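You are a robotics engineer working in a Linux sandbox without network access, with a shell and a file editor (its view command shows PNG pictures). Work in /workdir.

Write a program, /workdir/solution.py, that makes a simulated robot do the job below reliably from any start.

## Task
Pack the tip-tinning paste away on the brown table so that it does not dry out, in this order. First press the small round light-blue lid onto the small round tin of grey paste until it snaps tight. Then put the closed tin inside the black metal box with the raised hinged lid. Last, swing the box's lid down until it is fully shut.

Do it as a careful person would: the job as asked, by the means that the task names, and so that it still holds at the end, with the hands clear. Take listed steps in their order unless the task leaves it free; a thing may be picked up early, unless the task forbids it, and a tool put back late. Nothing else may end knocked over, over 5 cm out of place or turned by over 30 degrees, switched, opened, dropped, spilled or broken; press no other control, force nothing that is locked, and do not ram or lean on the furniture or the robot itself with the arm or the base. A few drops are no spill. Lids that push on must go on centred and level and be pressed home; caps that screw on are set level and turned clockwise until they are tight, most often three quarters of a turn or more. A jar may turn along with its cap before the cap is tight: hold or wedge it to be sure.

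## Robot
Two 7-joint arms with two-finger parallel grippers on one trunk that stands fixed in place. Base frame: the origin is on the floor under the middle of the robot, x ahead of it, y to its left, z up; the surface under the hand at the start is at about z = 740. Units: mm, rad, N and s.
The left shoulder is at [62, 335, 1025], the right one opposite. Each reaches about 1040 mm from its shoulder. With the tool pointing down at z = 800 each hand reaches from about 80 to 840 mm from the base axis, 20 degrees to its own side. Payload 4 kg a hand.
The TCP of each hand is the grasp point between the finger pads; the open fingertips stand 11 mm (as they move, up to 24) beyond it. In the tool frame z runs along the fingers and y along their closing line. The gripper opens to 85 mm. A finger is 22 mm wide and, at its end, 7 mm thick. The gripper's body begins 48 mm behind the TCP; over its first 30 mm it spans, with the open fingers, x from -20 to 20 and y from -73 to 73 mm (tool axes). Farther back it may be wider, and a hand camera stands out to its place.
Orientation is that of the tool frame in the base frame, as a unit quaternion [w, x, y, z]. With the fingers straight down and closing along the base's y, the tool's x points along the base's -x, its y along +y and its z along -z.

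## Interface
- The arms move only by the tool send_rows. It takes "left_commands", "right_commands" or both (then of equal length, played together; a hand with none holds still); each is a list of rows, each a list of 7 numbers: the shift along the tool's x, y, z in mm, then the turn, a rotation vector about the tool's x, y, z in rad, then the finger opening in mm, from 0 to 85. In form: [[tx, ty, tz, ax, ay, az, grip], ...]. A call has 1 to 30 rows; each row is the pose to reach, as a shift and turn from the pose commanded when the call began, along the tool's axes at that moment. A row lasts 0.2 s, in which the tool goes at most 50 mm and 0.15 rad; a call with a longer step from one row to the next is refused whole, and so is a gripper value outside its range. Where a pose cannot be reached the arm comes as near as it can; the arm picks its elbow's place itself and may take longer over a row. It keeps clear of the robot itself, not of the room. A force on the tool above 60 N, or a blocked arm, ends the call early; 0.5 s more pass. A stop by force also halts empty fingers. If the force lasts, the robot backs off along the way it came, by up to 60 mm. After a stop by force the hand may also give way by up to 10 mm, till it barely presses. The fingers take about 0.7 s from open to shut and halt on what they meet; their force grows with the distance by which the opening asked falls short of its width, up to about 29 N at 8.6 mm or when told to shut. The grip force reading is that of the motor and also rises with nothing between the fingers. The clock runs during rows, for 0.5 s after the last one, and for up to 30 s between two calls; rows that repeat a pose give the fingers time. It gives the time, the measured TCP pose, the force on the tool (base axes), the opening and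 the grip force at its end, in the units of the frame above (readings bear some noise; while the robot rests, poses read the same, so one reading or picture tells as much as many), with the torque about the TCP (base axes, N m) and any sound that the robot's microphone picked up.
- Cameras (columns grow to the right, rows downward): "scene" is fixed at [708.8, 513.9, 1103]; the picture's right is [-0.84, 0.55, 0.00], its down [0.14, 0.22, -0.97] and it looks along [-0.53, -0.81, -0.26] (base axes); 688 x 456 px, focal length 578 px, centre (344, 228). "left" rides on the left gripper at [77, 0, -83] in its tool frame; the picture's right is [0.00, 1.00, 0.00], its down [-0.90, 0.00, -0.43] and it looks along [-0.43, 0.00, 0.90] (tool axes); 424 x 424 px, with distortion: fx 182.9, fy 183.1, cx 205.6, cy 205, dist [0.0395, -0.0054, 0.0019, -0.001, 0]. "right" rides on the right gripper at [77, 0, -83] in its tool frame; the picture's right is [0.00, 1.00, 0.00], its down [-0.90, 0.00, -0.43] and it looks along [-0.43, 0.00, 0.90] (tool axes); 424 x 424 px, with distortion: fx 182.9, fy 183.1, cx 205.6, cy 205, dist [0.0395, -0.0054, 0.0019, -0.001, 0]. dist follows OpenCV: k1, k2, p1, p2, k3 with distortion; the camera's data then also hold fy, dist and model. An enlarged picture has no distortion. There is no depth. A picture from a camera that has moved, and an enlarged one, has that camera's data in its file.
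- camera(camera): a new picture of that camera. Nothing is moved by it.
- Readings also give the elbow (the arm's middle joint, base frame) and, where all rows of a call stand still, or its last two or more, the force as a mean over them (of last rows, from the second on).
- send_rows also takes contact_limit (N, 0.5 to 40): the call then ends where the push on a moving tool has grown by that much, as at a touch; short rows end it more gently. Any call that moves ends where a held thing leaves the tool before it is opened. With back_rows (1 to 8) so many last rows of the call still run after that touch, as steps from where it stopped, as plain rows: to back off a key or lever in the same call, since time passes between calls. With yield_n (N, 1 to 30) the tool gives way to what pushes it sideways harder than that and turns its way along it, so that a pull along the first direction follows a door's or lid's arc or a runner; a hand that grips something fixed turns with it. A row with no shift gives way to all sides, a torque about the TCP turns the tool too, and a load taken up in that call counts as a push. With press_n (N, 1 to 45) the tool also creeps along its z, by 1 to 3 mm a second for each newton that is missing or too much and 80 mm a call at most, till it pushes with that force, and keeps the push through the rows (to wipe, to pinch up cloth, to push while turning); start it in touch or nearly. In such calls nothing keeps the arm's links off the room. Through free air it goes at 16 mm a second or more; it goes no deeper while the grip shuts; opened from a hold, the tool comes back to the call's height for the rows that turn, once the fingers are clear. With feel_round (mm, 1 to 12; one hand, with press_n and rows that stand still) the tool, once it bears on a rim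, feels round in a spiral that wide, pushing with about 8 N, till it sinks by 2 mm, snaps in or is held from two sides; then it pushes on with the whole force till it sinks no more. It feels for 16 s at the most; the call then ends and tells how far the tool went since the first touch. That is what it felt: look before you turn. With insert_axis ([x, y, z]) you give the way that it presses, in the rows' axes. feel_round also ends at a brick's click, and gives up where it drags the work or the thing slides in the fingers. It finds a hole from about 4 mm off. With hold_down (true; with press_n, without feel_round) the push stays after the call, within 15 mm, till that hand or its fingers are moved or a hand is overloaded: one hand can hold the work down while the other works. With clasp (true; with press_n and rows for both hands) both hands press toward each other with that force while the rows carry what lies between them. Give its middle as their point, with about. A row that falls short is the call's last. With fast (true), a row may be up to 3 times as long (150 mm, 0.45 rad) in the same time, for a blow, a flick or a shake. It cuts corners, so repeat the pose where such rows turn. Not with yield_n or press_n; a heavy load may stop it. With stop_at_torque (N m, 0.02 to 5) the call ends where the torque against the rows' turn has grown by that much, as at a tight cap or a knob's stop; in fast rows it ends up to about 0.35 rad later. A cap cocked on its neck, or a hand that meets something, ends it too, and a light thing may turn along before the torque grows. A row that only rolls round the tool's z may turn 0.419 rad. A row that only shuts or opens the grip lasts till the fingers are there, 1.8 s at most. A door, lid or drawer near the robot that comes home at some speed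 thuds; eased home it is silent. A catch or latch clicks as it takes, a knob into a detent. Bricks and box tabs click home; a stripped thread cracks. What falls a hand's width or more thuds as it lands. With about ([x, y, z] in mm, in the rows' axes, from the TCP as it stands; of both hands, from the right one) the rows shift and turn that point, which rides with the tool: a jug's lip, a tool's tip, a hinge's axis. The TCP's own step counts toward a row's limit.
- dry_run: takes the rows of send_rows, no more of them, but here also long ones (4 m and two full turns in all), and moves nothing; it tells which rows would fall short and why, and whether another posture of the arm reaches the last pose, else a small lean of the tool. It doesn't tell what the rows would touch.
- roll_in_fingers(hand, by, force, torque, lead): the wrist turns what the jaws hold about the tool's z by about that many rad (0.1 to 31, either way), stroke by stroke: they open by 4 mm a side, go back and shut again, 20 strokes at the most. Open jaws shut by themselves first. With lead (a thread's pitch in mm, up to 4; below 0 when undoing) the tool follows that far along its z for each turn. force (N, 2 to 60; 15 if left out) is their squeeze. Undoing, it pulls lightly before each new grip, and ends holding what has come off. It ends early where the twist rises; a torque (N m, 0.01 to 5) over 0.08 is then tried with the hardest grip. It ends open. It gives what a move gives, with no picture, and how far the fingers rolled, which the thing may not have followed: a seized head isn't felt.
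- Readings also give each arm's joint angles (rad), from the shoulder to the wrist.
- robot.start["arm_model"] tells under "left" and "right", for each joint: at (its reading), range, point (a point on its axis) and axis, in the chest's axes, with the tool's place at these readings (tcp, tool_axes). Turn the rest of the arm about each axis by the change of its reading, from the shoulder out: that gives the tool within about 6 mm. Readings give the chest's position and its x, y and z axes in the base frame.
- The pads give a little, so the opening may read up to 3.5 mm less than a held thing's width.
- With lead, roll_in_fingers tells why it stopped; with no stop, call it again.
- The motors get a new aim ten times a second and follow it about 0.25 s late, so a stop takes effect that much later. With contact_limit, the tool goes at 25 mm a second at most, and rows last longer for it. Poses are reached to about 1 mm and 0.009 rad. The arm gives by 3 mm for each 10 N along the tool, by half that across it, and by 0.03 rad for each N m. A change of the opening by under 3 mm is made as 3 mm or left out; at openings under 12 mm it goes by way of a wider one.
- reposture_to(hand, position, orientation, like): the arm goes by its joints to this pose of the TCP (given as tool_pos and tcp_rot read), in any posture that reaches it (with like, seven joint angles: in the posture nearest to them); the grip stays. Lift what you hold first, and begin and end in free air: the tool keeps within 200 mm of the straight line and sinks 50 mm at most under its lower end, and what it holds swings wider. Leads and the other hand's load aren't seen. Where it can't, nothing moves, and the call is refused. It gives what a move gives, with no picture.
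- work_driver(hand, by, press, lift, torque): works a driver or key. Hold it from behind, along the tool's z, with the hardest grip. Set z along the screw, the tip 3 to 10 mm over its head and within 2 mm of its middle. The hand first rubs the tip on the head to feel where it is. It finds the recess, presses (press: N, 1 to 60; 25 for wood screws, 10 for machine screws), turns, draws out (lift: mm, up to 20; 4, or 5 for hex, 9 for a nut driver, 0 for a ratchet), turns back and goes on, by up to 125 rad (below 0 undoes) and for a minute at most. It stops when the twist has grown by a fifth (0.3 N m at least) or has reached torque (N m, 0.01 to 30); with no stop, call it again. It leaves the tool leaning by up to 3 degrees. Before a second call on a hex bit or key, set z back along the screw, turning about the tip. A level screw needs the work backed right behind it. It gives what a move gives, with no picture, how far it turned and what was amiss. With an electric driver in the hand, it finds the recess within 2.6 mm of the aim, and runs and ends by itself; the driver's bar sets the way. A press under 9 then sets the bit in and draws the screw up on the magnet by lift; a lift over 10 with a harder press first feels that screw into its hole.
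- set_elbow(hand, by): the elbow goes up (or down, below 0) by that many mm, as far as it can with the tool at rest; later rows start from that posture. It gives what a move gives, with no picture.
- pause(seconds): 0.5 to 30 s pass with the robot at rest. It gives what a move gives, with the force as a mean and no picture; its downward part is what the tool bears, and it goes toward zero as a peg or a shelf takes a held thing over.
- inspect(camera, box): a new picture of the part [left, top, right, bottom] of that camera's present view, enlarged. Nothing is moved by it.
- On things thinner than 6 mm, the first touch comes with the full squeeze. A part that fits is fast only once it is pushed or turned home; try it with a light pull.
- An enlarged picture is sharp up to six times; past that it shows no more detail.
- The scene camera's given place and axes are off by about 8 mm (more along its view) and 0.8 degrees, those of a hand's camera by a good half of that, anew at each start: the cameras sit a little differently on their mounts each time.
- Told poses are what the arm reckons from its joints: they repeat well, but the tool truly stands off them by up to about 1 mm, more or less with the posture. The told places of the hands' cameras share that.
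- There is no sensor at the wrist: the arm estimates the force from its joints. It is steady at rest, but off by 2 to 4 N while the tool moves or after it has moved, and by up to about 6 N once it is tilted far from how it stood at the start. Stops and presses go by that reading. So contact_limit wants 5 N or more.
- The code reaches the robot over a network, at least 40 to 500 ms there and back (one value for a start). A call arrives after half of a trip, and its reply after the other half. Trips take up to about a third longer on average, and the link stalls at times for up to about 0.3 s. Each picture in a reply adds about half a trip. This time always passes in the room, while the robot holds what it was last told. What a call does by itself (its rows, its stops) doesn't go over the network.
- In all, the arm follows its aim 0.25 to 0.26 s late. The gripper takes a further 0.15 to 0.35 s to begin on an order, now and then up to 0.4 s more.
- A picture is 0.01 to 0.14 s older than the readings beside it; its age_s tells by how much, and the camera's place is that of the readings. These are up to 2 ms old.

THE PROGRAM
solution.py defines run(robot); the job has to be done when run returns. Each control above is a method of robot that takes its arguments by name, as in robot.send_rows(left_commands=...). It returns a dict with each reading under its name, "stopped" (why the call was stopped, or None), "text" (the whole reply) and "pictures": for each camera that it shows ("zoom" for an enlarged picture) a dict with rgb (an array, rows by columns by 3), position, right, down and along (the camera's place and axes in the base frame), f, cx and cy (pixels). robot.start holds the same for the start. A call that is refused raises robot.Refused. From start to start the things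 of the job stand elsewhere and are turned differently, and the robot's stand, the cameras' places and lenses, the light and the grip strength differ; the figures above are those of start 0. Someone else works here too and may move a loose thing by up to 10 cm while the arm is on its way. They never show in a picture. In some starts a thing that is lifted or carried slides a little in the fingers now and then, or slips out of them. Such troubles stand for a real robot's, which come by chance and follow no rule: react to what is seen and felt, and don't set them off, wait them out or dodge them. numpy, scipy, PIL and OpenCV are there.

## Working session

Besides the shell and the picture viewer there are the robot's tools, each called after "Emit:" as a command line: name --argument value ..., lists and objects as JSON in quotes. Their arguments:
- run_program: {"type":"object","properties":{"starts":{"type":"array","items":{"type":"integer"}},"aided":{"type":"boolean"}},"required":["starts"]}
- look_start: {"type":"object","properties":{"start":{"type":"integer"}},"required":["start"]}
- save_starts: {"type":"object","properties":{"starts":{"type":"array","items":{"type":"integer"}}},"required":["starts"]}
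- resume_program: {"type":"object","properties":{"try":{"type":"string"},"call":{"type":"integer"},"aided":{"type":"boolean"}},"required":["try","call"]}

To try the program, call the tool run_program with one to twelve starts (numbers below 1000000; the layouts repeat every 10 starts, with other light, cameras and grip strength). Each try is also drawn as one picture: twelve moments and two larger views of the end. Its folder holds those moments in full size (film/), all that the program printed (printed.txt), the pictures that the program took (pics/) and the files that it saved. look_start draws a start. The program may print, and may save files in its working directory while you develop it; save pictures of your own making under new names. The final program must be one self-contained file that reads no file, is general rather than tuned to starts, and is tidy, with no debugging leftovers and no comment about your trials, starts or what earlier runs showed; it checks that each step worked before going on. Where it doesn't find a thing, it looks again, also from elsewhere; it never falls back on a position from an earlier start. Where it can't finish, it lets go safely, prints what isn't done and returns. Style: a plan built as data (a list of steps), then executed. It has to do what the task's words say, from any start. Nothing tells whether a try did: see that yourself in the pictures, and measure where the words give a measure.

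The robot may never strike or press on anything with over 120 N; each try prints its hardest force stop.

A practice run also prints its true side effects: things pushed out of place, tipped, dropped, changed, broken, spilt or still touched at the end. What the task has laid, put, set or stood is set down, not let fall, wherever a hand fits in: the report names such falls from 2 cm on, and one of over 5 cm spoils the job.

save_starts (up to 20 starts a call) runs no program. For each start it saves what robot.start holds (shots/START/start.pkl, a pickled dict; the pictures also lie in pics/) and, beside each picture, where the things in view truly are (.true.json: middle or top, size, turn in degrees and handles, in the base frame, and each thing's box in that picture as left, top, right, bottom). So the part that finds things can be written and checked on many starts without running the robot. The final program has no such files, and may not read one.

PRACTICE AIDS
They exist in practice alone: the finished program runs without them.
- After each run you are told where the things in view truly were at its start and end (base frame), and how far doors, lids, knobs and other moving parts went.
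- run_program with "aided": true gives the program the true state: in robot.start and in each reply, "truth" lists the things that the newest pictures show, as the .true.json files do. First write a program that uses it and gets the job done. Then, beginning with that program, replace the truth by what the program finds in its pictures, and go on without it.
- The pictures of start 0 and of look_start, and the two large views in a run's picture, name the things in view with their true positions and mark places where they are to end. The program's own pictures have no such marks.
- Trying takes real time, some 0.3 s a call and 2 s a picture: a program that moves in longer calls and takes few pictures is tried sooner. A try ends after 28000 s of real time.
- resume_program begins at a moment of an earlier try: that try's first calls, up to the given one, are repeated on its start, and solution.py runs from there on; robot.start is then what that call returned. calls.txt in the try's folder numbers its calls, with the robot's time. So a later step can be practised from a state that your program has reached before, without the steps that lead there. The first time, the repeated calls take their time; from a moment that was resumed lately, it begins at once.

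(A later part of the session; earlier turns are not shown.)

```bash
cd /workdir && cat src/h_job.py src/i_steps.py src/z_log.py
```

```text
# ---------------------------------------------------------------- the job

YAWS = np.radians(np.arange(-240.0, 240.0, 5.0))
SNAP_FORCES = (12, 17, 22, 28, 36, 45)
LATCH_FORCES = (6, 9, 13, 18, 25, 34, 45)
CLOSED, STOWED, SHUT_AWAY = "the lid pressed onto the tin", "the closed tin put into the box", "the box shut"


class Job:
    """What is known about the table, and the skills from which the steps are made."""

    def __init__(self, robot):
        self.readings = dict(robot.start)
        self.arms = {hand: Arm(robot, hand, self.readings) for hand in HANDS}
        self.scene = Camera(robot, "scene", SCENE_DOUBT)
        self.arm = None
        self.table = TABLE_GUESS
        self.box, self.box_doubt = None, np.inf
        self.tops = {}
        self.picked_at = None
        self.hang = 0.0
        self.done = set()
        self.setbacks = 0

    @property
    def hover(self):
        return self.table + HOVER

    # Looking.

    def look(self):
        cameras = [arm.camera for arm in self.arms.values()] + [self.scene]
        return {camera: camera.view() for camera in cameras}

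    def locate_box(self, views, flaps=None):
        """Fit the box near its last place, else anywhere in reach; whether it was found."""
        spheres = robot_spheres(self.readings)
        views = [BoxView(view, spheres, camera.doubt) for camera, view in views.items()]
        old, fits = self.box, []
        flaps = np.radians(flaps or [100.0]) if flaps or not old else [old.flap]
        if old:
            kept = fit_box(views, old._replace(table=self.table))
            places = level_grid(old.middle * (1, 1, 0), 126, 14).reshape(-1, 3)
            guesses = search_box(views, places, old.facing + np.radians(np.arange(-45, 46, 15)), flaps, self.table)
            fits = [kept._replace(merit=kept.merit + 0.15)] + [fit_box(views, guess) for guess in guesses[:4]]
        if max((fit.merit for fit in fits), default=-1) < 0.15:
            places = level_grid(np.array([480.0, 0.0, 0.0]), 560, 18).reshape(-1, 3)
            guesses = search_box(views, places[in_reach(places)], np.arange(24) * np.pi / 12, flaps, self.table)
            fits += [fit_box(views, guess) for guess in guesses[:10]]
        best = max(fits, key=lambda fit: fit.merit)
        if best.merit < 0.15:
            return False
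        if best.doubt < 8:
            self.scene.mount_error = self.scene.mount_error - best.slips[-1]
            self.scene.doubt = CHECKED_SCENE_DOUBT
        if not old or best.doubt < 1.5 * self.box_doubt or box_shift(old, best.box) > 3 * best.doubt:
            self.box, self.box_doubt = best.box, best.doubt
        return True

    def watch_box(self, flaps=None):
        """Look at the box again; whether it now stands elsewhere."""
        old = self.box
        if not self.locate_box(self.look(), flaps):
            raise Trouble("the box is out of sight")
        return box_shift(old, self.box) > 8

    def locate_round_things(self, views, names):
        """Take a closer look at the likeliest spots in the hands' views; gives the names of the things found."""
        spots = [(score, place, camera) for camera, view in views.items() if camera is not self.scene
                 for score, place in round_spots(view, self.table)]
        found = {}
        for _, place, camera in sorted(spots, key=lambda spot: -spot[0])[:9]:
            if all(apart(place, top) > 22 for top in found.values()) and not names <= set(found):
                name, sighting = identify(camera.zoom(place, 40), place)
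                if sighting and name not in found:
                    found[name] = sighting.view.on_plane(sighting.top, place)
        self.tops.update({name: top for name, top in found.items() if name in names})
        return names & set(found)

    def survey(self, names, flaps=None):
        """Find the box and the named things; for what isn't seen, look again from elsewhere."""
        missing = {"box", *names}
        for hand, lookout in [(None, None), *LOOKOUTS]:
            if hand:
                self.use(hand).set_opening(WIDE_OPEN)
                self.arm.fly(np.array(lookout), self.hover)
            views = self.look()
            if "box" in missing and self.locate_box(views, flaps):
                missing.remove("box")
            missing -= self.locate_round_things(views, missing - {"box"})
            lid_covers_tin = missing == {"tin"} and "tin" in self.tops and apart(*self.tops.values()) < 2 * LID_RADIUS
            if not missing or lid_covers_tin:
                return
        raise Trouble("not found: the " + " and the ".join(sorted(missing)))

    def measure(self, name, reach=12.0):
        """Measure a thing from where the hand is."""
        sighting = self.arm.camera.sight(name, self.tops[name], reach)
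        if not sighting:
            raise Trouble(f"the {name} is not where it was")
        self.tops[name] = sighting.top
        return sighting

    def check_camera(self, height):
        """With the hand over the lid, see it from three sides to learn how the hand's camera is mounted."""
        arm, sightings = self.arm, []
        if not arm.camera.checked:
            pose = arm.pose
            inward = -np.sign(wrist_angle(arm.hand, pose)) or 1
            for turn in (0.0, 0.9, 1.8):
                arm.go(pose + (0, 0, 0, inward * turn))
                sightings.append(self.measure("lid"))
            self.tops["lid"] = arm.camera.check_mount(sightings, self.table + height)

    def held_top(self):
        """The middle of the held lid's top, from the TCP in the tool's axes, and the lid's tilt."""
        self.check_hold()
        position, axes = tool_frame(self.readings, self.arm.hand)
        guess = position - UP * (self.hang - (CLOSED_HEIGHT if CLOSED in self.done else LID_HEIGHT))
        sighting = fit_ring(self.arm.camera.zoom(guess, 28), LABEL_EDGE, guess, 9, 6, may_tilt=True)
        if sighting.seen < 0.5:
            raise Trouble("the label doesn't show between the fingers")
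        offset, tilt = (sighting.top - position) @ axes, np.arccos(min(-sighting.normal @ axes[:, 2], 1))
        if tilt > np.radians(5) or abs(offset[0]) > 6:
            raise Trouble("the hold is askew")
        return offset, tilt

    # Moving.

    def use(self, hand):
        """Work with that hand; the other one gets out of the way and watches."""
        other = self.arms["right" if hand == "left" else "left"]
        parking = np.array(PARKING[other.hand])
        if np.abs(other.pose - parking).max() > 3:
            other.fly(parking, self.hover)
            other.set_opening(WIDE_OPEN)
        self.arm = self.arms[hand]
        return self.arm

    def use_hand_for(self, first, then):
        return self.use(min(HANDS, key=lambda hand: (strain(hand, first) > 1, strain(hand, [first, then]).max())))

    def choose(self, options, spheres, blocks, near_yaw, penalty=0.0):
        """Of some options, each a set of poses for the hand, the one with most room and ease."""
        hand = self.arm.hand
        room = clearance(options, spheres, blocks).min(axis=1)
        twist = np.maximum(np.abs(wrist_angle(hand, options)).max(axis=1) - np.radians(125), 0)
        cost = penalty + 2 * np.abs(options[:, 0, 3] - near_yaw) + 20 * twist - np.minimum(room, 30)
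        cost[~in_range(hand, options).all(axis=1) | (room < 0)] = np.inf
        if not np.isfinite(cost.min()):
            raise Trouble("the hand has no room there")
        return options[cost.argmin()]

    def columns(self, places, lowest):
        """For each place and yaw, the poses on the way down to it."""
        heights = np.append(np.arange(lowest, self.hover - 40, 15), self.hover - 40)
        return np.array([[pose_at(place, z, yaw) for z in heights] for place in places for yaw in YAWS])

    def fresh_yaw(self, yaw):
        """After each setback another yaw is favoured, for another view and another hold."""
        return yaw + (0.0, 1.0, -1.0)[self.setbacks % 3]

    def check_hold(self):
        if not self.arm.holding:
            raise Trouble("the hand has lost its hold")

    def pick_up(self, destination, near_yaw=None):
        """Grip the lid, or the closed tin by its lid, with the fingertips just off the table."""
        closed = CLOSED in self.done
        arm = self.use_hand_for(self.tops["lid"], destination)
        near_yaw = self.fresh_yaw(near_yaw() if near_yaw else arm.pose[3])

        def grip_yaw():
            blocks = self.box.obstacles()
            if not closed and apart(*self.tops.values()) > 6:
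                blocks.append(disc_block(self.tops["tin"], self.table))
            options = self.columns([self.tops["lid"]], self.table + fingertip(AROUND))
            return self.choose(options, hand_spheres(AROUND), blocks, near_yaw)[0, 3]

        arm.fly(pose_at(self.tops["lid"], self.hover, grip_yaw()), self.hover)
        arm.set_opening(AROUND)
        self.check_camera(CLOSED_HEIGHT if closed else LID_HEIGHT)
        self.measure("lid")
        self.watch_box()
        yaw = grip_yaw()
        arm.go(pose_at(self.tops["lid"], self.hover, yaw))
        arm.creep(arm.above(self.table + CLOSE_UP))
        top = self.measure("lid").top
        if self.watch_box():
            raise Trouble("the box has been moved")
        arm.creep(pose_at(top, self.table + CLOSE_UP, yaw), pose_at(top, self.table + fingertip(AROUND) + 14, yaw))
        felt = arm.touch(pose_at(top, self.table + fingertip(AROUND) - 14, yaw))
        ground = arm.pose[2] - fingertip(AROUND)
        if not felt or ground > top[2] - LID_HEIGHT + 3:
            raise Trouble("the fingers didn't come down beside the lid")
        if not self.box.contains(top):
            self.table = ground
        bottom = ground if closed or top[2] < ground + LID_HEIGHT + 2 else top[2] - LID_HEIGHT - 2
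        self.hang = fingertip(2 * LID_RADIUS) + 1.3
        arm.go(pose_at(top, bottom + self.hang, yaw))
        if apart(self.measure("lid", reach=6).top, arm.pose) > 3.5:
            raise Trouble("the lid is off the middle between the fingers")
        arm.sounds = ""
        arm.set_opening(GRIP)
        self.check_hold()
        self.hang = arm.pose[2] - bottom
        self.picked_at = top

    def carry_path(self, goal):
        """Poses to the goal's place and yaw, low over the table; higher only where they cross the box's wall."""
        start, spheres, blocks = self.arm.pose, hand_spheres(2 * LID_RADIUS, holding=True), self.box.obstacles()
        low = self.table + self.hang + CARRY_LIFT
        crossing = self.box.contains(start[:3]) or self.box.contains(goal[:3])
        z = self.table + self.hang + WALL_LIFT if crossing else low
        ends = pose_at(start, z, start[3]), pose_at(goal, z, goal[3])
        near_edge = min(start[0], goal[0], self.box.x - BOX_DEPTH / 2)
        route = low_route(self.arm.hand, *ends, spheres, blocks[:1] if crossing else blocks, near_edge)
        if route is None:
            raise Trouble("there is no way past the box")
        path = np.vstack([ends[0], along(ends[0], route, 20)])
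        lowered = path * (1, 1, 0, 1) + (0, 0, low, 0)
        count = 0 if self.box.contains(start[:3]) else np.cumprod(clearance(lowered, spheres, blocks) > 15).sum()
        return np.vstack([lowered[:count], path[max(count - 1, 0):]])

    def carry(self, find_goal):
        """Carry the held thing in short legs, and plan anew whenever the box is seen to have moved."""
        path = self.carry_path(find_goal())
        for _ in range(25):
            self.arm.go(*path[:9], step=21)
            self.check_hold()
            path = self.carry_path(find_goal()) if self.watch_box() else path[9:]
            if not len(path):
                return
        raise Trouble("the box doesn't stay in one place")

    def hand_over_if_far(self, destination):
        """Where this arm can't reach the destination, the thing is to be left where both arms reach it."""
        if strain(self.arm.hand, destination) > 1:
            self.picked_at = HANDOVER
            raise Trouble("the other arm has to take over")

    def lower_and_release(self, ground):
        arm, contact = self.arm, ground + self.hang
        arm.creep(arm.above(min(contact + 11, arm.pose[2])))
        felt = arm.touch(arm.above(contact - 6))
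        self.check_hold()
        if not felt:
            raise Trouble("nothing bears the held thing")
        arm.set_opening(RELEASE)
        self.tops["lid"] = np.append(arm.pose[:2], ground + (CLOSED_HEIGHT if CLOSED in self.done else LID_HEIGHT))
        arm.rise(self.hover)

    def put_back(self):
        """Set the held thing down on a free spot near where it was taken."""

        def spot():
            places = level_grid(self.picked_at, 90, 30).reshape(-1, 3)
            free = (distance_to([self.box.body_block()], places) > 35) & (places[:, 0] > self.picked_at[0] - 1)
            if CLOSED not in self.done:
                free &= apart(places, self.tops["tin"]) > 55
            options = self.columns(places[free], self.table + self.hang)
            if not len(options):
                raise Trouble("there is no free spot on the table")
            detour = 0.3 * apart(options[:, 0], self.picked_at)
            return self.choose(options, hand_spheres(RELEASE, True), self.box.obstacles(), self.arm.pose[3], detour)[0]

        self.carry(spot)
        self.lower_and_release(self.table)

    def clear_hands(self):
        """Leave nothing in the fingers and raise the hand."""
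        arm = self.arm
        if arm is None:
            return
        if arm.holding:
            try:
                self.put_back()
            except Trouble as trouble:
                print(f"  can't put it back ({trouble}), setting it down here")
                if arm.holding:
                    arm.touch(arm.above(self.table + self.hang - 6))
        if arm.opening == GRIP:
            arm.set_opening(RELEASE)
        arm.rise(self.hover)


# ---------------------------------------------------------------- the steps

def find_lid_and_tin(job):
    job.survey({"lid", "tin"})


def pick_up_lid(job):
    job.pick_up(job.tops["tin"])


def bring_lid_to_tin(job):
    """Stop just short of the tin, so that the camera sees it past the held lid."""
    arm = job.arm

    def peek_pose():
        columns = job.columns([job.tops["tin"]], job.table + job.hang + TIN_HEIGHT - 3)
        peeks = [[pose_at(job.tops["tin"] - PEEK * heading(yaw), job.table + job.hang + CARRY_LIFT, yaw)] for yaw in YAWS]
        options = np.concatenate([peeks, columns], axis=1)
        return job.choose(options, hand_spheres(RELEASE, holding=True), job.box.obstacles(), arm.pose[3])[0]

    for _ in range(3):
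        job.hand_over_if_far(job.tops["tin"])
        job.carry(peek_pose)
        tin = arm.camera.sight("tin", job.tops["tin"])
        if tin:
            job.tops["tin"] = tin.top
            return
        if not job.locate_round_things(job.look(), {"tin"}):
            break
    raise Trouble("the tin is not where it was")


def seat_lid(job):
    """Lower the lid centred onto the tin; if it stands on the rim, lift it, measure again and try again."""
    arm = job.arm
    yaw, height = arm.pose[3], job.table + job.hang + CARRY_LIFT
    for attempt in range(4):
        if attempt:
            arm.go(arm.above(height), pose_at(job.tops["tin"] - PEEK * heading(yaw), height, yaw), step=15)
            job.measure("tin")
        tin = job.tops["tin"]
        arm.go(pose_at(tin, height, yaw), step=15)
        offset, tilt = job.held_top()
        on_rim = tin + UP * LID_HEIGHT - tool_axes(yaw) @ offset
        arm.creep(pose_at(on_rim, height, yaw), pose_at(on_rim, on_rim[2] + 4, yaw))
        felt = arm.touch(pose_at(on_rim, on_rim[2] - 6, yaw), step=1.0)
        job.check_hold()
        sunk = on_rim[2] - arm.pose[2] + LID_RADIUS * tilt
        if felt and (sunk > 0.6 or attempt == 3):
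            return
    raise Trouble("the lid doesn't find the tin")


def snap_lid(job):
    """Press while the lid is held; if it doesn't snap so, press on its middle with the fingertips."""
    arm = job.arm
    seat = arm.pose
    snapped = arm.press_until("snap", SNAP_FORCES)
    arm.set_opening(RELEASE)
    job.tops["lid"] = np.append(arm.pose[:2], job.table + CLOSED_HEIGHT)
    arm.go(arm.above(job.table + CLOSE_UP))
    if not snapped:
        top = job.measure("lid").top
        arm.set_opening(SHUT)
        home = job.table + CLOSED_HEIGHT + fingertip(SHUT)
        arm.creep(pose_at(top, job.table + CLOSE_UP, seat[3]), pose_at(top, home + 10, seat[3]))
        arm.touch(pose_at(top, home - 2, seat[3]), step=1.0)
        snapped = arm.press_until("snap", SNAP_FORCES) or abs(arm.pose[2] - home) < 0.7
    arm.rise(job.hover)
    if not snapped:
        raise Trouble("the lid doesn't snap")
    job.done.add(CLOSED)


def find_closed_tin(job):
    job.survey({"lid"})
    if job.box.contains(job.tops["lid"]):
        check_tin_in_box(job)


def spot_in_box(job):
    """The pose for setting the tin down in the box, with room to the walls and the flap."""
    box = job.box
    places = [box.middle + box.front * ahead + box.side * aside for ahead in (0, 8, 16) for aside in (-14, 0, 14)]
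    options = job.columns(places, job.table + BOX_FLOOR + fingertip(RELEASE) + 2)
    off_middle = 0.15 * apart(options[:, 0], box.middle)
    return job.choose(options, hand_spheres(RELEASE, holding=True), box.obstacles(), job.arm.pose[3], off_middle)[0]


def pick_up_tin(job):
    job.pick_up(job.box.middle, near_yaw=lambda: spot_in_box(job)[3] if strain(job.arm.hand, job.box.middle) < 1 else 0)


def set_tin_into_box(job):
    job.hand_over_if_far(job.box.middle + job.box.front * 8)
    job.carry(lambda: spot_in_box(job))
    job.lower_and_release(job.table + BOX_FLOOR)


def check_tin_in_box(job):
    top = job.tops["lid"]
    if job.arm is None or apart(job.arm.pose, top) > 20:
        arm = job.use_hand_for(top, top)
        arm.fly(job.choose(job.columns([top], job.hover)[:, :1], hand_spheres(SHUT), [], arm.pose[3])[0], job.hover)
        job.check_camera(BOX_FLOOR + CLOSED_HEIGHT)
    job.watch_box()
    top = job.measure("lid").top
    if not job.box.contains(top):
        raise Trouble("the tin is not in the box")
    job.done.add(STOWED)


def swing_poses(box, yaw):
    """The fingertips' way: down behind the flap, then round the hinge till the flap lies on its catch."""
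    angles = np.append(np.arange(box.flap + 0.1, 0.2, -0.09), 0.17)
    arc = [box.hinge + box.front * (85 * np.cos(a) - 11) + UP * (85 * np.sin(a) + fingertip(SHUT)) for a in angles]
    behind = arc[0] - box.front * 14 * np.sin(angles[0]) + UP * 14 * max(np.cos(angles[0]), 0)
    return np.array([pose_at(point, point[2], yaw) for point in (behind, *arc)])


def swing_flap(job):
    job.survey(set(), flaps=[100.0, 65.0, 30.0, 0.0])
    way = swing_poses(job.box, 0.0)
    if job.arm is None or strain(job.arm.hand, way).max() > 1:
        job.use_hand_for(way[0], way[-1])
    arm = job.arm
    arm.set_opening(SHUT)
    for _ in range(3):
        options = np.array([swing_poses(job.box, yaw) for yaw in YAWS])
        askew = 20 * np.abs(np.sin(YAWS - job.box.facing))
        way = job.choose(options, hand_spheres(SHUT), [], arm.pose[3], askew)
        arm.fly(pose_at(way[0], job.hover, way[0, 3]), job.hover)
        if job.watch_box():
            continue
        arm.creep(way[0])
        if not job.watch_box():
            arm.go(*way[1:], step=10)
            return
    raise Trouble("the box doesn't stay in one place")


def latch_flap(job):
    arm = job.arm
    job.watch_box(flaps=[0.0, 30.0, 65.0, 100.0])
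    box, yaw = job.box, arm.pose[3]
    if box.flap > np.radians(25):
        raise Trouble("the box's lid is still up")
    spot, home = box.hinge + box.front * 80, box.hinge[2] + FLAP_THICKNESS + fingertip(SHUT)
    arm.creep(pose_at(spot, arm.pose[2], yaw))
    if not arm.touch(pose_at(spot, home - 4, yaw)):
        raise Trouble("the fingers have missed the box's lid")
    latched = arm.press_until("click", LATCH_FORCES) or abs(arm.pose[2] - home) < 1.0
    arm.rise(job.hover)
    if not latched:
        raise Trouble("the box's lid doesn't latch")
    job.done.add(SHUT_AWAY)


# Each stage is a goal and the steps that lead to it. After a setback the stage begins again.
PLAN = [
    (CLOSED, [find_lid_and_tin, pick_up_lid, bring_lid_to_tin, seat_lid, snap_lid]),
    (STOWED, [find_closed_tin, pick_up_tin, set_tin_into_box, check_tin_in_box]),
    (SHUT_AWAY, [swing_flap, latch_flap]),
]
MOST_SETBACKS = 12


def run(robot):
    job = Job(robot)
    for goal, steps in PLAN:
        while goal not in job.done and job.setbacks < MOST_SETBACKS:
            try:
                job.clear_hands()
                for step in steps:
                    if goal not in job.done:
                        step(job)
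                print(f"done: {goal}")
            except (Trouble, robot.Refused) as trouble:
                job.setbacks += 1
                print(f"setback: {trouble}")
    try:
        job.clear_hands()
    except (Trouble, robot.Refused) as trouble:
        print(f"the hand could not be cleared: {trouble}")
    for goal, _ in PLAN:
        if goal not in job.done:
            print(f"NOT done: {goal}")


import traceback as _tb, time as _time
_LOG = open('log.txt', 'w')
def _log(*a): print(*a, file=_LOG, flush=True)
def _f(v):
    if isinstance(v, Sighting): return f'S({_f(v.top)} r{v.ring.radius} seen {v.seen:.2f} tilt {np.degrees(np.arccos(min(v.normal[2],1))):.1f})'
    if isinstance(v, Box): return f'Box({v.x:.1f},{v.y:.1f},{np.degrees(v.facing):.1f},{np.degrees(v.flap):.1f})'
    if isinstance(v, np.ndarray): return str(np.round(v, 2).tolist()) if v.size < 9 else f'<{v.shape} {np.round(v.reshape(-1,v.shape[-1])[0],2).tolist()}>'
    if isinstance(v, (tuple, list)): return '(' + ', '.join(_f(x) for x in v) + ')'
    if isinstance(v, float): return f'{v:.3f}'
    return str(v)
_send = Arm.send
def _s(self, steps, **o):
    r = _send(self, steps, **o); p = self.pose
    _log(f"  {self.hand[0]} t={self.readings['t']} n={len(steps)} {o or ''} p={_f(p[:3])} yaw={np.degrees(p[3]):.0f} F={self.read('ft_force')} w={self.read('gripper_width')} g={self.read('grasp_force')} ely={self.read('elbow')[1]} {self.sounds.strip()} {(r or '')[:100]}")
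    return r
Arm.send = _s
def _wrap(owner, name, extra=None):
    fn = getattr(owner, name) if owner else globals()[name]
    def w(*a, **k):
        try: r = fn(*a, **k)
        except Trouble as e: _log(f'{name} TROUBLE {e}'); raise
        _log(f'{name} -> {_f(r)}', extra(*a) if extra else ''); return r
    setattr(owner, name, w) if owner else globals().__setitem__(name, w)
_wrap(None, 'identify', lambda v, g: _f(g))
_wrap(HandCamera, 'sight', lambda c, n, *a: n); _wrap(HandCamera, 'check_mount', lambda c, *a: _f(c.mount_error))
_wrap(Job, 'held_top'); _wrap(Job, 'locate_box', lambda j, *a: f'{_f(j.box)} doubt {j.box_doubt:.1f} merits {sorted(np.round(_M,2).tolist())[::-1][:5]} {_M.clear() or ""}')
_M = []; _fit = fit_box
def fit_box(*a):
    r = _fit(*a); _M.append(r.merit); return r
_choose = Job.choose
def _c(self, options, spheres, blocks, *a):
    r = _choose(self, options, spheres, blocks, *a); _log('choose', _f(r[0]), 'room', _f(clearance(r, spheres, blocks).min())); return r
Job.choose = _c
def _step(fn):
    def w(job):
        _log('==', fn.__name__)
        try: fn(job)
        except Exception as e: _log('!!', fn.__name__, repr(e), [f.name for f in _tb.extract_tb(e.__traceback__) if f.name not in ('w','_c')][1:]); raise
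    return w
PLAN = [(g, [_step(s) for s in steps]) for g, steps in PLAN]
```

```bash
cd /workdir && cut -c1-220 runs/007_start21/log.txt; ls runs/007_start21/pics | head -100 | tr '\n' ' '
```

```text
== find_lid_and_tin
locate_box -> True Box(462.7,-18.5,138.7,100.3) doubt 5.8 merits [1.2, 1.16, 1.14, 0.04, 0.01] 
identify -> (lid, S([479.16, 103.38, 754.14] r13.5 seen 1.00 tilt 0.0)) [478.0, 108.0, 748.0]
identify -> (tin, S([411.9, -173.75, 752.56] r15.1 seen 1.00 tilt 0.0)) [412.0, -174.0, 748.0]
== pick_up_lid
  l t=9.3 n=20  p=[391.6, 213.7, 1088.7] yaw=-39 F=[-0.1, 0.5, 0.5] w=85.3 g=0.1 ely=336.0  
  l t=13.9 n=20  p=[329.9, 299.9, 1100.0] yaw=109 F=[-1.7, -1.2, 0.3] w=85.3 g=0.0 ely=329.8  
choose [480.24, 108.77, 760.97, 1.66] room 30.928
  r t=18.1 n=18  p=[480.1, 109.7, 931.9] yaw=95 F=[-1.7, -0.3, 0.4] w=85.3 g=0.1 ely=-161.9  
  r t=19.3 n=1  p=[479.4, 109.0, 932.4] yaw=95 F=[0.3, -0.2, -0.2] w=50.0 g=0.0 ely=-164.0  
  r t=20.0 n=1  p=[479.4, 109.0, 932.3] yaw=95 F=[0.3, -0.3, -0.2] w=50.0 g=0.0 ely=-164.0  
sight -> S([485.88, 99.1, 748.13] r16.6 seen 1.00 tilt 0.0) lid
  r t=22.2 n=7  p=[478.7, 109.0, 932.9] yaw=44 F=[-1.1, 0.5, 0.0] w=50.0 g=0.1 ely=-149.9  
sight -> S([484.19, 93.85, 748.02] r13.5 seen 1.00 tilt 0.0) lid
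  r t=24.3 n=7  p=[479.2, 108.8, 932.6] yaw=-8 F=[-0.5, -0.4, -0.2] w=50.3 g=0.0 ely=-135.1  
sight -> S([479.6, 92.13, 748.96] r13.5 seen 1.00 tilt 0.0) lid
check_mount -> [479.98, 98.05, 746.0] [-5.33, -0.66, 2.27, 0.0, -0.0, -0.0]
sight -> S([479.98, 98.12, 746.29] r13.5 seen 1.00 tilt 0.0) lid
locate_box -> True Box(458.9,-26.2,139.0,100.2) doubt 2.1 merits [0.97, 0.97, 0.97, 0.95, 0.94] 
choose [479.98, 98.12, 760.97, 1.48] room 32.882
  r t=28.9 n=13  p=[479.3, 97.4, 932.1] yaw=85 F=[-0.7, 1.2, -0.5] w=50.3 g=0.2 ely=-171.9  
  r t=34.5 n=13 {'contact_limit': 10} p=[478.5, 97.5, 804.5] yaw=85 F=[-0.1, 0.5, 2.6] w=50.0 g=0.0 ely=-155.0  
sight -> S([479.02, 98.61, 746.86] r16.6 seen 1.00 tilt 0.0) lid
locate_box -> True Box(459.7,-25.4,139.3,100.5) doubt 3.1 merits [0.63, 0.63, 0.63, 0.62, 0.61] 
  r t=37.8 n=5 {'contact_limit': 10} p=[478.3, 98.9, 774.7] yaw=85 F=[-1.0, -0.9, 2.3] w=50.0 g=0.1 ely=-144.9  
  r t=40.6 n=14 {'contact_limit': 6} p=[478.7, 98.2, 760.3] yaw=85 F=[-1.3, -0.5, 2.1] w=50.3 g=0.1 ely=-142.0  stopped in row 11 (right hand): the force on the tool changed by as much as was asked; the commanded
  r t=41.4 n=1  p=[479.0, 98.7, 763.4] yaw=85 F=[-1.4, -0.1, -0.6] w=50.3 g=0.2 ely=-143.0  
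sight -> S([479.0, 98.52, 747.39] r13.5 seen 0.96 tilt 0.0) lid
  r t=42.7 n=1  p=[479.6, 99.0, 764.7] yaw=85 F=[-0.1, -0.2, 3.4] w=34.0 g=25.7 ely=-144.0  
== bring_lid_to_tin
choose [415.22, -210.84, 786.7, 1.66] room 27.758
  r t=45.5 n=10  p=[609.5, 40.3, 785.5] yaw=75 F=[-2.0, 0.8, -0.3] w=34.0 g=25.9 ely=-178.0  
locate_box -> True Box(459.6,-25.7,139.0,100.2) doubt 3.2 merits [0.76, 0.75, 0.74, 0.73, 0.73] 
  r t=49.1 n=9  p=[599.1, -98.0, 786.8] yaw=75 F=[0.6, 0.8, -0.4] w=34.0 g=25.8 ely=-280.8  
locate_box -> True Box(457.2,-19.8,138.7,100.4) doubt 2.3 merits [0.87, 0.84, 0.84, 0.84, 0.83] 
  r t=52.6 n=9  p=[489.7, -220.2, 785.9] yaw=75 F=[0.2, 1.2, 0.0] w=34.0 g=26.0 ely=-358.2  
locate_box -> True Box(457.2,-19.8,138.7,100.4) doubt 2.3 merits [0.55, 0.54, 0.52, 0.51, 0.18] 
  r t=56.1 n=9  p=[415.6, -211.1, 786.3] yaw=95 F=[-0.4, -1.1, 0.3] w=34.0 g=25.3 ely=-353.0  
locate_box -> True Box(456.4,-28.0,130.9,101.0) doubt 5.4 merits [0.27, 0.26, 0.26, 0.24, 0.24] 
choose [418.51, -210.41, 786.7, 1.75] room 21.454
  r t=58.4 n=3  p=[419.5, -209.6, 786.3] yaw=100 F=[-1.7, -0.6, -0.1] w=34.0 g=26.0 ely=-357.2  
locate_box -> True Box(457.6,-27.6,130.2,100.1) doubt 5.2 merits [0.28, 0.28, 0.28, 0.15, -0.09] 
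sight -> S([411.48, -179.61, 752.11] r15.1 seen 1.00 tilt 0.0) tin
== seat_lid
  r t=60.9 n=3  p=[411.3, -179.5, 786.7] yaw=100 F=[0.6, -0.6, -1.0] w=34.0 g=25.8 ely=-334.0  
held_top -> ([-0.56, -0.87, 17.7], 0.009) 
  r t=62.0 n=2 {'contact_limit': 10} p=[412.5, -178.8, 779.2] yaw=100 F=[-0.3, -0.1, 0.9] w=34.0 g=25.9 ely=-330.0  
  r t=64.4 n=10 {'contact_limit': 6} p=[412.6, -178.6, 774.7] yaw=100 F=[1.4, -0.2, 1.4] w=34.0 g=25.4 ely=-328.0  stopped in row 9 (right hand): the force on the tool changed by as much as was asked; the commanded 
== snap_lid
  r t=66.2 n=6 {'press_n': 12} p=[413.0, -178.6, 774.7] yaw=100 F=[0.2, -1.0, 10.7] w=34.0 g=25.7 ely=-329.0  
  r t=68.0 n=6 {'press_n': 17} p=[413.1, -178.2, 774.8] yaw=100 F=[0.6, -1.6, 17.6] w=34.0 g=25.8 ely=-328.2  
  r t=69.7 n=6 {'press_n': 22} p=[413.4, -178.0, 774.8] yaw=100 F=[-0.2, -0.8, 21.9] w=34.0 g=25.6 ely=-328.2  
  r t=71.5 n=6 {'press_n': 28} p=[414.1, -177.8, 774.5] yaw=100 F=[-1.4, -1.4, 28.9] w=34.0 g=25.3 ely=-328.0  
  r t=73.3 n=6 {'press_n': 36} p=[414.6, -177.4, 774.4] yaw=100 F=[-1.0, -2.1, 35.3] w=34.0 g=25.9 ely=-327.0  
  r t=75.0 n=6 {'press_n': 45} p=[415.1, -177.0, 774.4] yaw=100 F=[-1.3, -2.1, 46.6] w=34.3 g=25.8 ely=-327.0  
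  r t=76.8 n=1  p=[415.9, -177.1, 773.4] yaw=100 F=[-0.8, 0.3, 0.9] w=45.9 g=0.1 ely=-326.9  
  r t=77.5 n=1  p=[413.3, -178.8, 784.2] yaw=100 F=[-0.2, 0.5, -0.6] w=45.9 g=0.0 ely=-333.9  
  r t=78.3 n=1  p=[415.3, -177.5, 805.1] yaw=100 F=[-0.5, -0.8, -0.9] w=45.9 g=0.1 ely=-343.0  
sight -> S([415.23, -176.7, 755.63] r13.5 seen 1.00 tilt 10.2) lid
  r t=80.0 n=1  p=[415.8, -177.5, 804.9] yaw=100 F=[-0.7, -0.8, 0.1] w=0.0 g=20.3 ely=-342.9  
  r t=81.5 n=3 {'contact_limit': 10} p=[415.0, -176.8, 786.1] yaw=100 F=[-0.3, -1.1, 1.7] w=0.0 g=21.4 ely=-332.1  
  r t=84.5 n=12 {'contact_limit': 6} p=[415.9, -176.9, 778.9] yaw=100 F=[-0.8, -0.6, 1.0] w=0.0 g=16.2 ely=-329.0  stopped in row 12 (right hand): the force on the tool changed by as much as was asked; the commanded
  r t=86.3 n=6 {'press_n': 12} p=[416.4, -176.0, 778.0] yaw=100 F=[-0.7, 0.1, 13.3] w=0.0 g=16.2 ely=-327.0  
  r t=88.0 n=6 {'press_n': 17} p=[417.4, -175.4, 777.6] yaw=100 F=[-0.4, -0.7, 20.5] w=0.0 g=15.4 ely=-324.9  
  r t=89.8 n=6 {'press_n': 22} p=[418.3, -175.0, 777.5] yaw=100 F=[-0.3, -0.4, 21.7] w=0.0 g=16.1 ely=-325.0  
  r t=91.6 n=6 {'press_n': 28} p=[419.7, -174.8, 777.0] yaw=100 F=[-0.1, -0.7, 27.7] w=0.0 g=15.7 ely=-323.0  
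  r t=93.3 n=6 {'press_n': 36} p=[420.1, -174.8, 776.7] yaw=100 F=[-1.4, -0.9, 35.5] w=0.0 g=15.2 ely=-321.8  
  r t=95.1 n=6 {'press_n': 45} p=[421.0, -174.7, 776.3] yaw=100 F=[-0.9, -1.3, 44.0] w=0.0 g=15.2 ely=-320.0  
  r t=96.5 n=4  p=[418.3, -178.8, 910.5] yaw=100 F=[-0.2, 0.1, -2.1] w=0.0 g=21.0 ely=-370.9  
  r t=97.2 n=1  p=[422.2, -174.6, 931.6] yaw=100 F=[0.4, -0.2, 0.6] w=0.0 g=21.0 ely=-367.9  
== find_closed_tin
locate_box -> True Box(462.5,-20.1,137.5,100.2) doubt 2.0 merits [1.01, 1.01, 1.0, 0.98, 0.94] 
identify -> (lid, S([416.37, -176.0, 754.56] r13.5 seen 1.00 tilt 13.8)) [416.0, -178.0, 747.33]
== pick_up_tin
choose [462.53, -20.12, 767.07, 1.75] room 6.960
choose [416.67, -178.13, 760.3, 1.83] room 26.519
  r t=100.0 n=2  p=[416.8, -177.7, 931.7] yaw=105 F=[-0.2, 0.4, -0.8] w=0.0 g=21.1 ely=-370.0  
  r t=101.3 n=1  p=[416.7, -177.7, 931.4] yaw=105 F=[0.0, 0.5, -0.9] w=50.0 g=0.0 ely=-370.0  
sight -> S([416.15, -176.0, 754.85] r13.5 seen 1.00 tilt 13.8) lid
locate_box -> True Box(462.9,-19.8,137.6,100.4) doubt 2.0 merits [1.05, 1.04, 1.03, 1.03, 1.02] 
choose [416.15, -176.0, 760.3, 1.83] room 27.785
  r t=103.5 n=1  p=[416.6, -176.3, 931.5] yaw=105 F=[-1.0, 0.4, -1.2] w=50.0 g=0.1 ely=-370.1  
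  r t=109.1 n=13 {'contact_limit': 10} p=[416.4, -175.6, 803.7] yaw=105 F=[-0.9, 0.1, 1.7] w=50.0 g=0.1 ely=-344.0  
sight -> S([413.38, -172.72, 761.01] r13.5 seen 0.68 tilt 6.3) lid
locate_box -> True Box(462.3,-19.4,132.8,101.7) doubt 2.5 merits [0.57, 0.57, 0.56, 0.53, 0.51] 
  r t=112.5 n=5 {'contact_limit': 10} p=[413.1, -172.2, 774.3] yaw=105 F=[-1.8, 0.5, 1.9] w=50.0 g=0.0 ely=-327.8  
  r t=115.2 n=15 {'contact_limit': 6} p=[413.7, -172.6, 760.8] yaw=105 F=[-1.4, 1.0, 1.8] w=50.0 g=0.2 ely=-320.8  stopped in row 11 (right hand): the force on the tool changed by as much as was asked; the commanded
  r t=115.9 n=1  p=[413.0, -172.4, 763.8] yaw=105 F=[0.1, -0.4, -0.7] w=50.0 g=0.0 ely=-319.0  
sight -> S([415.41, -176.04, 755.68] r13.5 seen 1.00 tilt 13.8) lid
!! pick_up_tin Trouble('the lid is off the middle between the fingers') ['pick_up']
  r t=117.7 n=5  p=[412.7, -172.2, 932.0] yaw=105 F=[-0.2, 0.5, -1.1] w=50.0 g=0.0 ely=-365.1  
== find_closed_tin
locate_box -> True Box(463.7,-19.8,137.6,100.5) doubt 2.0 merits [1.04, 1.04, 1.03, 1.01, 0.87] 
identify -> (lid, S([416.38, -176.03, 754.61] r13.5 seen 1.00 tilt 13.7)) [416.0, -178.0, 747.83]
== pick_up_tin
choose [463.74, -19.83, 767.57, 1.83] room 7.011
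choose [417.1, -178.07, 760.8, 1.83] room 27.669
  r t=120.5 n=2  p=[416.9, -178.0, 931.6] yaw=105 F=[-1.4, 1.3, -0.9] w=50.0 g=0.1 ely=-369.1  
sight -> S([416.34, -176.07, 754.87] r13.5 seen 1.00 tilt 13.9) lid
locate_box -> True Box(463.5,-20.0,137.7,100.6) doubt 2.0 merits [1.04, 1.04, 1.04, 1.02, 0.99] 
choose [416.34, -176.07, 760.8, 1.83] room 28.517
  r t=122.7 n=1  p=[416.6, -176.1, 931.7] yaw=105 F=[-1.1, -0.1, -0.3] w=50.0 g=0.0 ely=-368.0  
  r t=128.4 n=13 {'contact_limit': 10} p=[416.4, -176.0, 804.0] yaw=105 F=[-0.1, 1.4, 1.4] w=50.0 g=0.0 ely=-340.9  
sight -> S([415.65, -175.9, 755.33] r13.5 seen 1.00 tilt 13.7) lid
locate_box -> True Box(460.9,-19.4,131.9,101.7) doubt 2.5 merits [0.57, 0.56, 0.55, 0.54, 0.14] 
!! pick_up_tin Trouble('the box has been moved') ['pick_up']
  r t=131.1 n=4  p=[415.3, -175.5, 932.6] yaw=105 F=[-1.8, 0.9, -1.4] w=50.0 g=0.1 ely=-368.2  
== find_closed_tin
locate_box -> True Box(463.5,-20.1,137.8,100.4) doubt 2.0 merits [1.03, 1.0, 0.98, 0.98, -0.56] 
identify -> (lid, S([416.22, -176.02, 754.25] r13.5 seen 1.00 tilt 13.7)) [416.0, -178.0, 747.83]
== pick_up_tin
choose [463.45, -20.06, 767.57, 1.83] room 6.978
choose [416.83, -177.87, 760.8, 1.83] room 27.854
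  r t=133.9 n=2  p=[416.8, -177.2, 931.9] yaw=105 F=[-2.5, 1.8, -0.1] w=50.0 g=0.0 ely=-369.1  
sight -> S([416.3, -175.95, 754.47] r13.5 seen 1.00 tilt 13.7) lid
locate_box -> True Box(463.2,-19.6,137.7,100.5) doubt 2.0 merits [1.06, 1.04, 1.03, 1.03, 1.03] 
choose [416.3, -175.95, 760.8, 1.83] room 28.134
  r t=136.2 n=1  p=[416.5, -175.8, 932.0] yaw=105 F=[-2.2, 0.3, -0.1] w=50.0 g=0.0 ely=-368.0  
  r t=141.9 n=13 {'contact_limit': 10} p=[416.5, -175.5, 805.0] yaw=105 F=[-1.0, 0.2, 0.9] w=50.0 g=0.2 ely=-342.0  
sight -> S([415.49, -176.02, 755.25] r13.5 seen 1.00 tilt 13.7) lid
locate_box -> True Box(462.0,-19.5,132.9,101.6) doubt 2.5 merits [0.57, 0.57, 0.56, 0.54, 0.51] 
  r t=145.2 n=5 {'contact_limit': 10} p=[415.5, -176.0, 774.5] yaw=105 F=[-1.0, -0.1, 1.8] w=50.0 g=0.1 ely=-328.9  
  r t=147.8 n=14 {'contact_limit': 6} p=[415.9, -175.8, 760.7] yaw=105 F=[-2.3, -0.8, 1.8] w=50.0 g=0.1 ely=-322.9  stopped in row 10 (right hand): the force on the tool changed by as much as was asked; the commanded
  r t=148.6 n=1  p=[414.7, -175.7, 763.9] yaw=105 F=[-1.0, -0.7, -0.4] w=50.0 g=0.1 ely=-321.0  
sight -> None lid
!! pick_up_tin Trouble('the lid is not where it was') ['pick_up', 'measure']
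  r t=150.4 n=5  p=[414.7, -175.6, 932.4] yaw=105 F=[-1.4, -1.1, -1.0] w=50.0 g=0.0 ely=-366.0  
== find_closed_tin
locate_box -> True Box(463.4,-19.8,137.5,100.5) doubt 2.0 merits [1.07, 1.07, 1.07, 1.05, 0.81] 
identify -> (lid, S([416.52, -176.0, 754.71] r13.5 seen 1.00 tilt 13.7)) [416.0, -178.0, 747.73]
== pick_up_tin
choose [463.36, -19.83, 767.47, 1.83] room 7.098
choose [417.23, -177.99, 760.7, 1.83] room 27.259
  r t=153.1 n=2  p=[417.2, -177.7, 931.0] yaw=105 F=[-2.4, 0.8, 1.1] w=50.0 g=0.1 ely=-366.8  
sight -> S([416.5, -175.62, 754.58] r13.5 seen 1.00 tilt 13.7) lid
locate_box -> True Box(463.4,-19.7,137.4,100.4) doubt 2.0 merits [1.03, 1.03, 1.03, 1.02, 1.01] 
choose [416.5, -175.62, 760.7, 1.83] room 27.566
  r t=155.3 n=1  p=[417.0, -175.4, 931.4] yaw=105 F=[-1.7, -0.9, 0.9] w=50.0 g=0.1 ely=-365.9  
  r t=160.9 n=13 {'contact_limit': 10} p=[416.1, -175.5, 804.6] yaw=105 F=[-2.1, 0.9, 0.7] w=50.0 g=0.0 ely=-340.1  
sight -> S([415.97, -175.77, 755.33] r13.5 seen 1.00 tilt 13.7) lid
locate_box -> True Box(462.4,-19.2,132.6,101.8) doubt 2.6 merits [0.58, 0.56, 0.55, 0.52, 0.19] 
  r t=164.2 n=5 {'contact_limit': 10} p=[415.6, -175.3, 774.6] yaw=105 F=[-1.1, -0.4, 1.5] w=50.0 g=0.1 ely=-327.2  
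  r t=166.9 n=14 {'contact_limit': 6} p=[415.5, -174.9, 760.4] yaw=105 F=[-1.5, 0.0, 1.1] w=50.0 g=0.1 ely=-317.1  stopped in row 10 (right hand): the force on the tool changed by as much as was asked; the commanded
  r t=167.7 n=1  p=[415.9, -175.9, 763.8] yaw=105 F=[-0.4, 0.2, -0.2] w=50.0 g=0.1 ely=-320.2  
sight -> S([414.73, -168.47, 764.3] r13.5 seen 0.71 tilt 8.9) lid
!! pick_up_tin Trouble('the lid is off the middle between the fingers') ['pick_up']
  r t=169.4 n=5  p=[415.7, -176.8, 931.7] yaw=105 F=[-0.9, 0.1, -1.1] w=50.0 g=0.1 ely=-366.8  
== find_closed_tin
locate_box -> True Box(463.7,-19.8,137.5,100.6) doubt 2.0 merits [1.03, 1.02, 1.02, 1.01, 0.56] 
identify -> (lid, S([416.59, -175.83, 754.48] r13.5 seen 1.00 tilt 13.6)) [416.0, -178.0, 747.43]
== pick_up_tin
choose [463.74, -19.83, 767.17, 1.83] room 7.127
choose [417.25, -177.78, 760.4, 1.83] room 27.608
  r t=172.2 n=2  p=[417.2, -178.4, 931.7] yaw=105 F=[-0.8, -0.7, 0.8] w=50.0 g=0.1 ely=-367.0  
sight -> S([416.72, -175.74, 754.67] r13.5 seen 1.00 tilt 13.7) lid
locate_box -> True Box(463.4,-19.9,137.7,100.6) doubt 2.0 merits [1.02, 0.99, 0.98, 0.95, 0.95] 
choose [416.72, -175.74, 760.4, 1.83] room 28.133
  r t=174.4 n=1  p=[417.0, -176.3, 931.7] yaw=105 F=[-1.1, -0.9, 0.2] w=50.0 g=0.1 ely=-366.0  
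  r t=180.0 n=13 {'contact_limit': 10} p=[417.2, -175.8, 804.0] yaw=105 F=[-1.7, -0.1, 1.4] w=50.0 g=0.1 ely=-336.8  
sight -> S([415.77, -175.62, 755.51] r13.5 seen 1.00 tilt 13.8) lid
locate_box -> True Box(462.3,-19.5,132.7,101.7) doubt 2.5 merits [0.55, 0.5, 0.5, 0.48, 0.33] 
  r t=183.4 n=5 {'contact_limit': 10} p=[415.9, -176.4, 774.2] yaw=105 F=[-1.3, -0.6, 1.2] w=50.0 g=0.1 ely=-323.9  
  r t=185.7 n=14 {'contact_limit': 6} p=[415.8, -176.3, 760.5] yaw=105 F=[-1.9, 0.9, 2.1] w=50.0 g=0.0 ely=-316.9  stopped in row 9 (right hand): the force on the tool changed by as much as was asked; the commanded 
  r t=186.4 n=1  p=[415.7, -176.3, 763.7] yaw=105 F=[-0.7, 1.2, -0.3] w=50.0 g=0.0 ely=-319.0  
sight -> S([415.43, -175.78, 755.61] r13.5 seen 1.00 tilt 13.8) lid
  r t=188.2 n=1  p=[415.6, -174.9, 765.1] yaw=105 F=[-0.9, 1.2, 3.2] w=34.0 g=25.0 ely=-318.3  
== set_tin_into_box
choose [462.29, -19.5, 767.27, 1.75] room 8.771
  r t=191.2 n=11  p=[390.2, -139.4, 813.0] yaw=135 F=[-0.7, -0.7, -0.2] w=34.0 g=25.7 ely=-333.1  
locate_box -> True Box(463.2,-21.5,138.5,100.8) doubt 2.1 merits [0.78, 0.78, 0.78, 0.77, 0.74] 
choose [463.16, -21.53, 767.27, 1.83] room 7.690
  r t=195.4 n=11  p=[441.0, -33.6, 813.9] yaw=115 F=[-3.4, -1.1, -0.3] w=34.0 g=26.0 ely=-257.0  
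locate_box -> True Box(461.5,-25.2,138.1,100.5) doubt 1.8 merits [0.93, 0.89, 0.89, 0.87, 0.87] 
  r t=197.5 n=2  p=[463.8, -21.5, 813.5] yaw=105 F=[-3.6, -1.1, 2.2] w=34.0 g=25.9 ely=-242.1  
locate_box -> True Box(460.7,-25.6,137.3,100.6) doubt 1.8 merits [0.85, 0.85, 0.84, 0.84, 0.84] 
  r t=200.6 n=4 {'contact_limit': 10} p=[463.2, -21.9, 780.1] yaw=105 F=[-0.8, -0.5, 0.8] w=34.0 g=25.8 ely=-232.1  
  r t=203.1 n=9 {'contact_limit': 6} p=[463.4, -21.8, 769.1] yaw=105 F=[-1.1, 0.6, 1.5] w=34.0 g=25.6 ely=-229.0  stopped in row 9 (right hand): the force on the tool changed by as much as was asked; the commanded 
  r t=204.2 n=1  p=[463.3, -21.8, 769.0] yaw=105 F=[-0.9, 0.8, 0.7] w=45.6 g=0.0 ely=-229.0  
  r t=205.9 n=5  p=[463.1, -21.9, 931.6] yaw=105 F=[-1.3, -0.2, -1.1] w=45.6 g=0.1 ely=-266.9  
== check_tin_in_box
locate_box -> True Box(460.8,-25.4,137.8,100.8) doubt 2.0 merits [1.15, 1.15, 1.15, 1.12, 1.11] 
sight -> S([463.83, -24.08, 759.53] r13.5 seen 1.00 tilt 9.0) lid
== swing_flap
locate_box -> True Box(460.8,-25.7,137.7,100.8) doubt 2.0 merits [1.17, 1.15, 1.15, 1.12, 1.09] 
  r t=210.5 n=1  p=[463.1, -21.8, 931.1] yaw=105 F=[-1.4, -0.1, -1.0] w=0.0 g=20.7 ely=-266.9  
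choose [533.69, -92.04, 887.13, 2.36] room inf
  r t=212.3 n=6  p=[533.4, -92.0, 932.0] yaw=135 F=[-1.6, -0.5, 0.0] w=0.0 g=21.2 ely=-320.1  
locate_box -> True Box(460.3,-23.5,138.2,100.4) doubt 2.0 merits [1.2, 1.18, 1.18, 1.18, 1.18] 
  r t=215.9 n=5 {'contact_limit': 10} p=[533.1, -91.8, 887.1] yaw=135 F=[-1.5, -0.1, 1.3] w=0.0 g=20.7 ely=-316.1  
locate_box -> True Box(460.3,-23.8,138.1,99.8) doubt 2.0 merits [1.12, 1.12, 1.12, 1.12, -0.81] 
  r t=221.6 n=20  p=[445.3, -10.9, 824.9] yaw=135 F=[-1.6, 0.0, 1.8] w=0.0 g=21.2 ely=-247.9  
  r t=222.4 n=1  p=[444.0, -11.2, 820.3] yaw=135 F=[-1.5, -0.5, 2.3] w=0.0 g=21.1 ely=-246.9  
== latch_flap
locate_box -> True Box(461.8,-25.8,138.7,8.1) doubt 1.8 merits [1.07, 1.05, 1.03, 1.03, 0.25] 
  r t=224.8 n=1 {'contact_limit': 10} p=[439.4, -6.1, 820.3] yaw=135 F=[-0.3, -0.2, 0.1] w=0.0 g=21.1 ely=-245.9  
  r t=226.9 n=8 {'contact_limit': 6} p=[438.9, -6.4, 809.8] yaw=135 F=[-1.3, -0.9, 0.8] w=0.0 g=20.7 ely=-243.0 click stopped in row 8 (right hand): the force on the tool changed by as much as was asked; the commanded 
  r t=228.4 n=4  p=[439.5, -6.6, 932.5] yaw=135 F=[-1.6, 0.9, -1.3] w=0.0 g=21.1 ely=-272.9 click 
000_left.json 000_left.png 000_right.json 000_right.png 000_scene.json 000_scene.png 001_left.json 001_left.png 002_right.json 002_right.png 003_scene.json 003_scene.png 004_zoom.json 004_zoom.png 005_zoom.json 005_zoom.png 013_zoom.json 013_zoom.png 015_zoom.json 015_zoom.png 018_zoom.json 018_zoom.png 019_zoom.json 019_zoom.png 020_left.json 020_left.png 021_right.json 021_right.png 022_scene.json 022_scene.png 026_zoom.json 026_zoom.png 027_left.json 027_left.png 028_right.json 028_right.png 029_scene.json 029_scene.png 034_zoom.json 034_zoom.png 037_left.json 037_left.png 039_right.json 039_right.png 040_scene.json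 040_scene.png 042_left.json 042_left.png 043_right.json 043_right.png 044_scene.json 044_scene.png 046_left.json 046_left.png 047_right.json 047_right.png 048_scene.json 048_scene.png 050_left.json 050_left.png 051_right.json 051_right.png 052_scene.json 052_scene.png 054_left.json 054_left.png 055_right.json 055_right.png 056_scene.json 056_scene.png 057_zoom.json 057_zoom.png 059_zoom.json 059_zoom.png 074_zoom.json 074_zoom.png 090_left.json 090_left.png 091_right.json 091_right.png 092_scene.json 092_scene.png 093_zoom.json 093_zoom.png 096_zoom.json 096_zoom.png 097_left.json 097_left.png 098_right.json 098_right.png 099_scene.json 099_scene.png 103_zoom.json 103_zoom.png 104_left.json 104_left.png 105_right.json 105_right.png 106_scene.json 106_scene.png 
```

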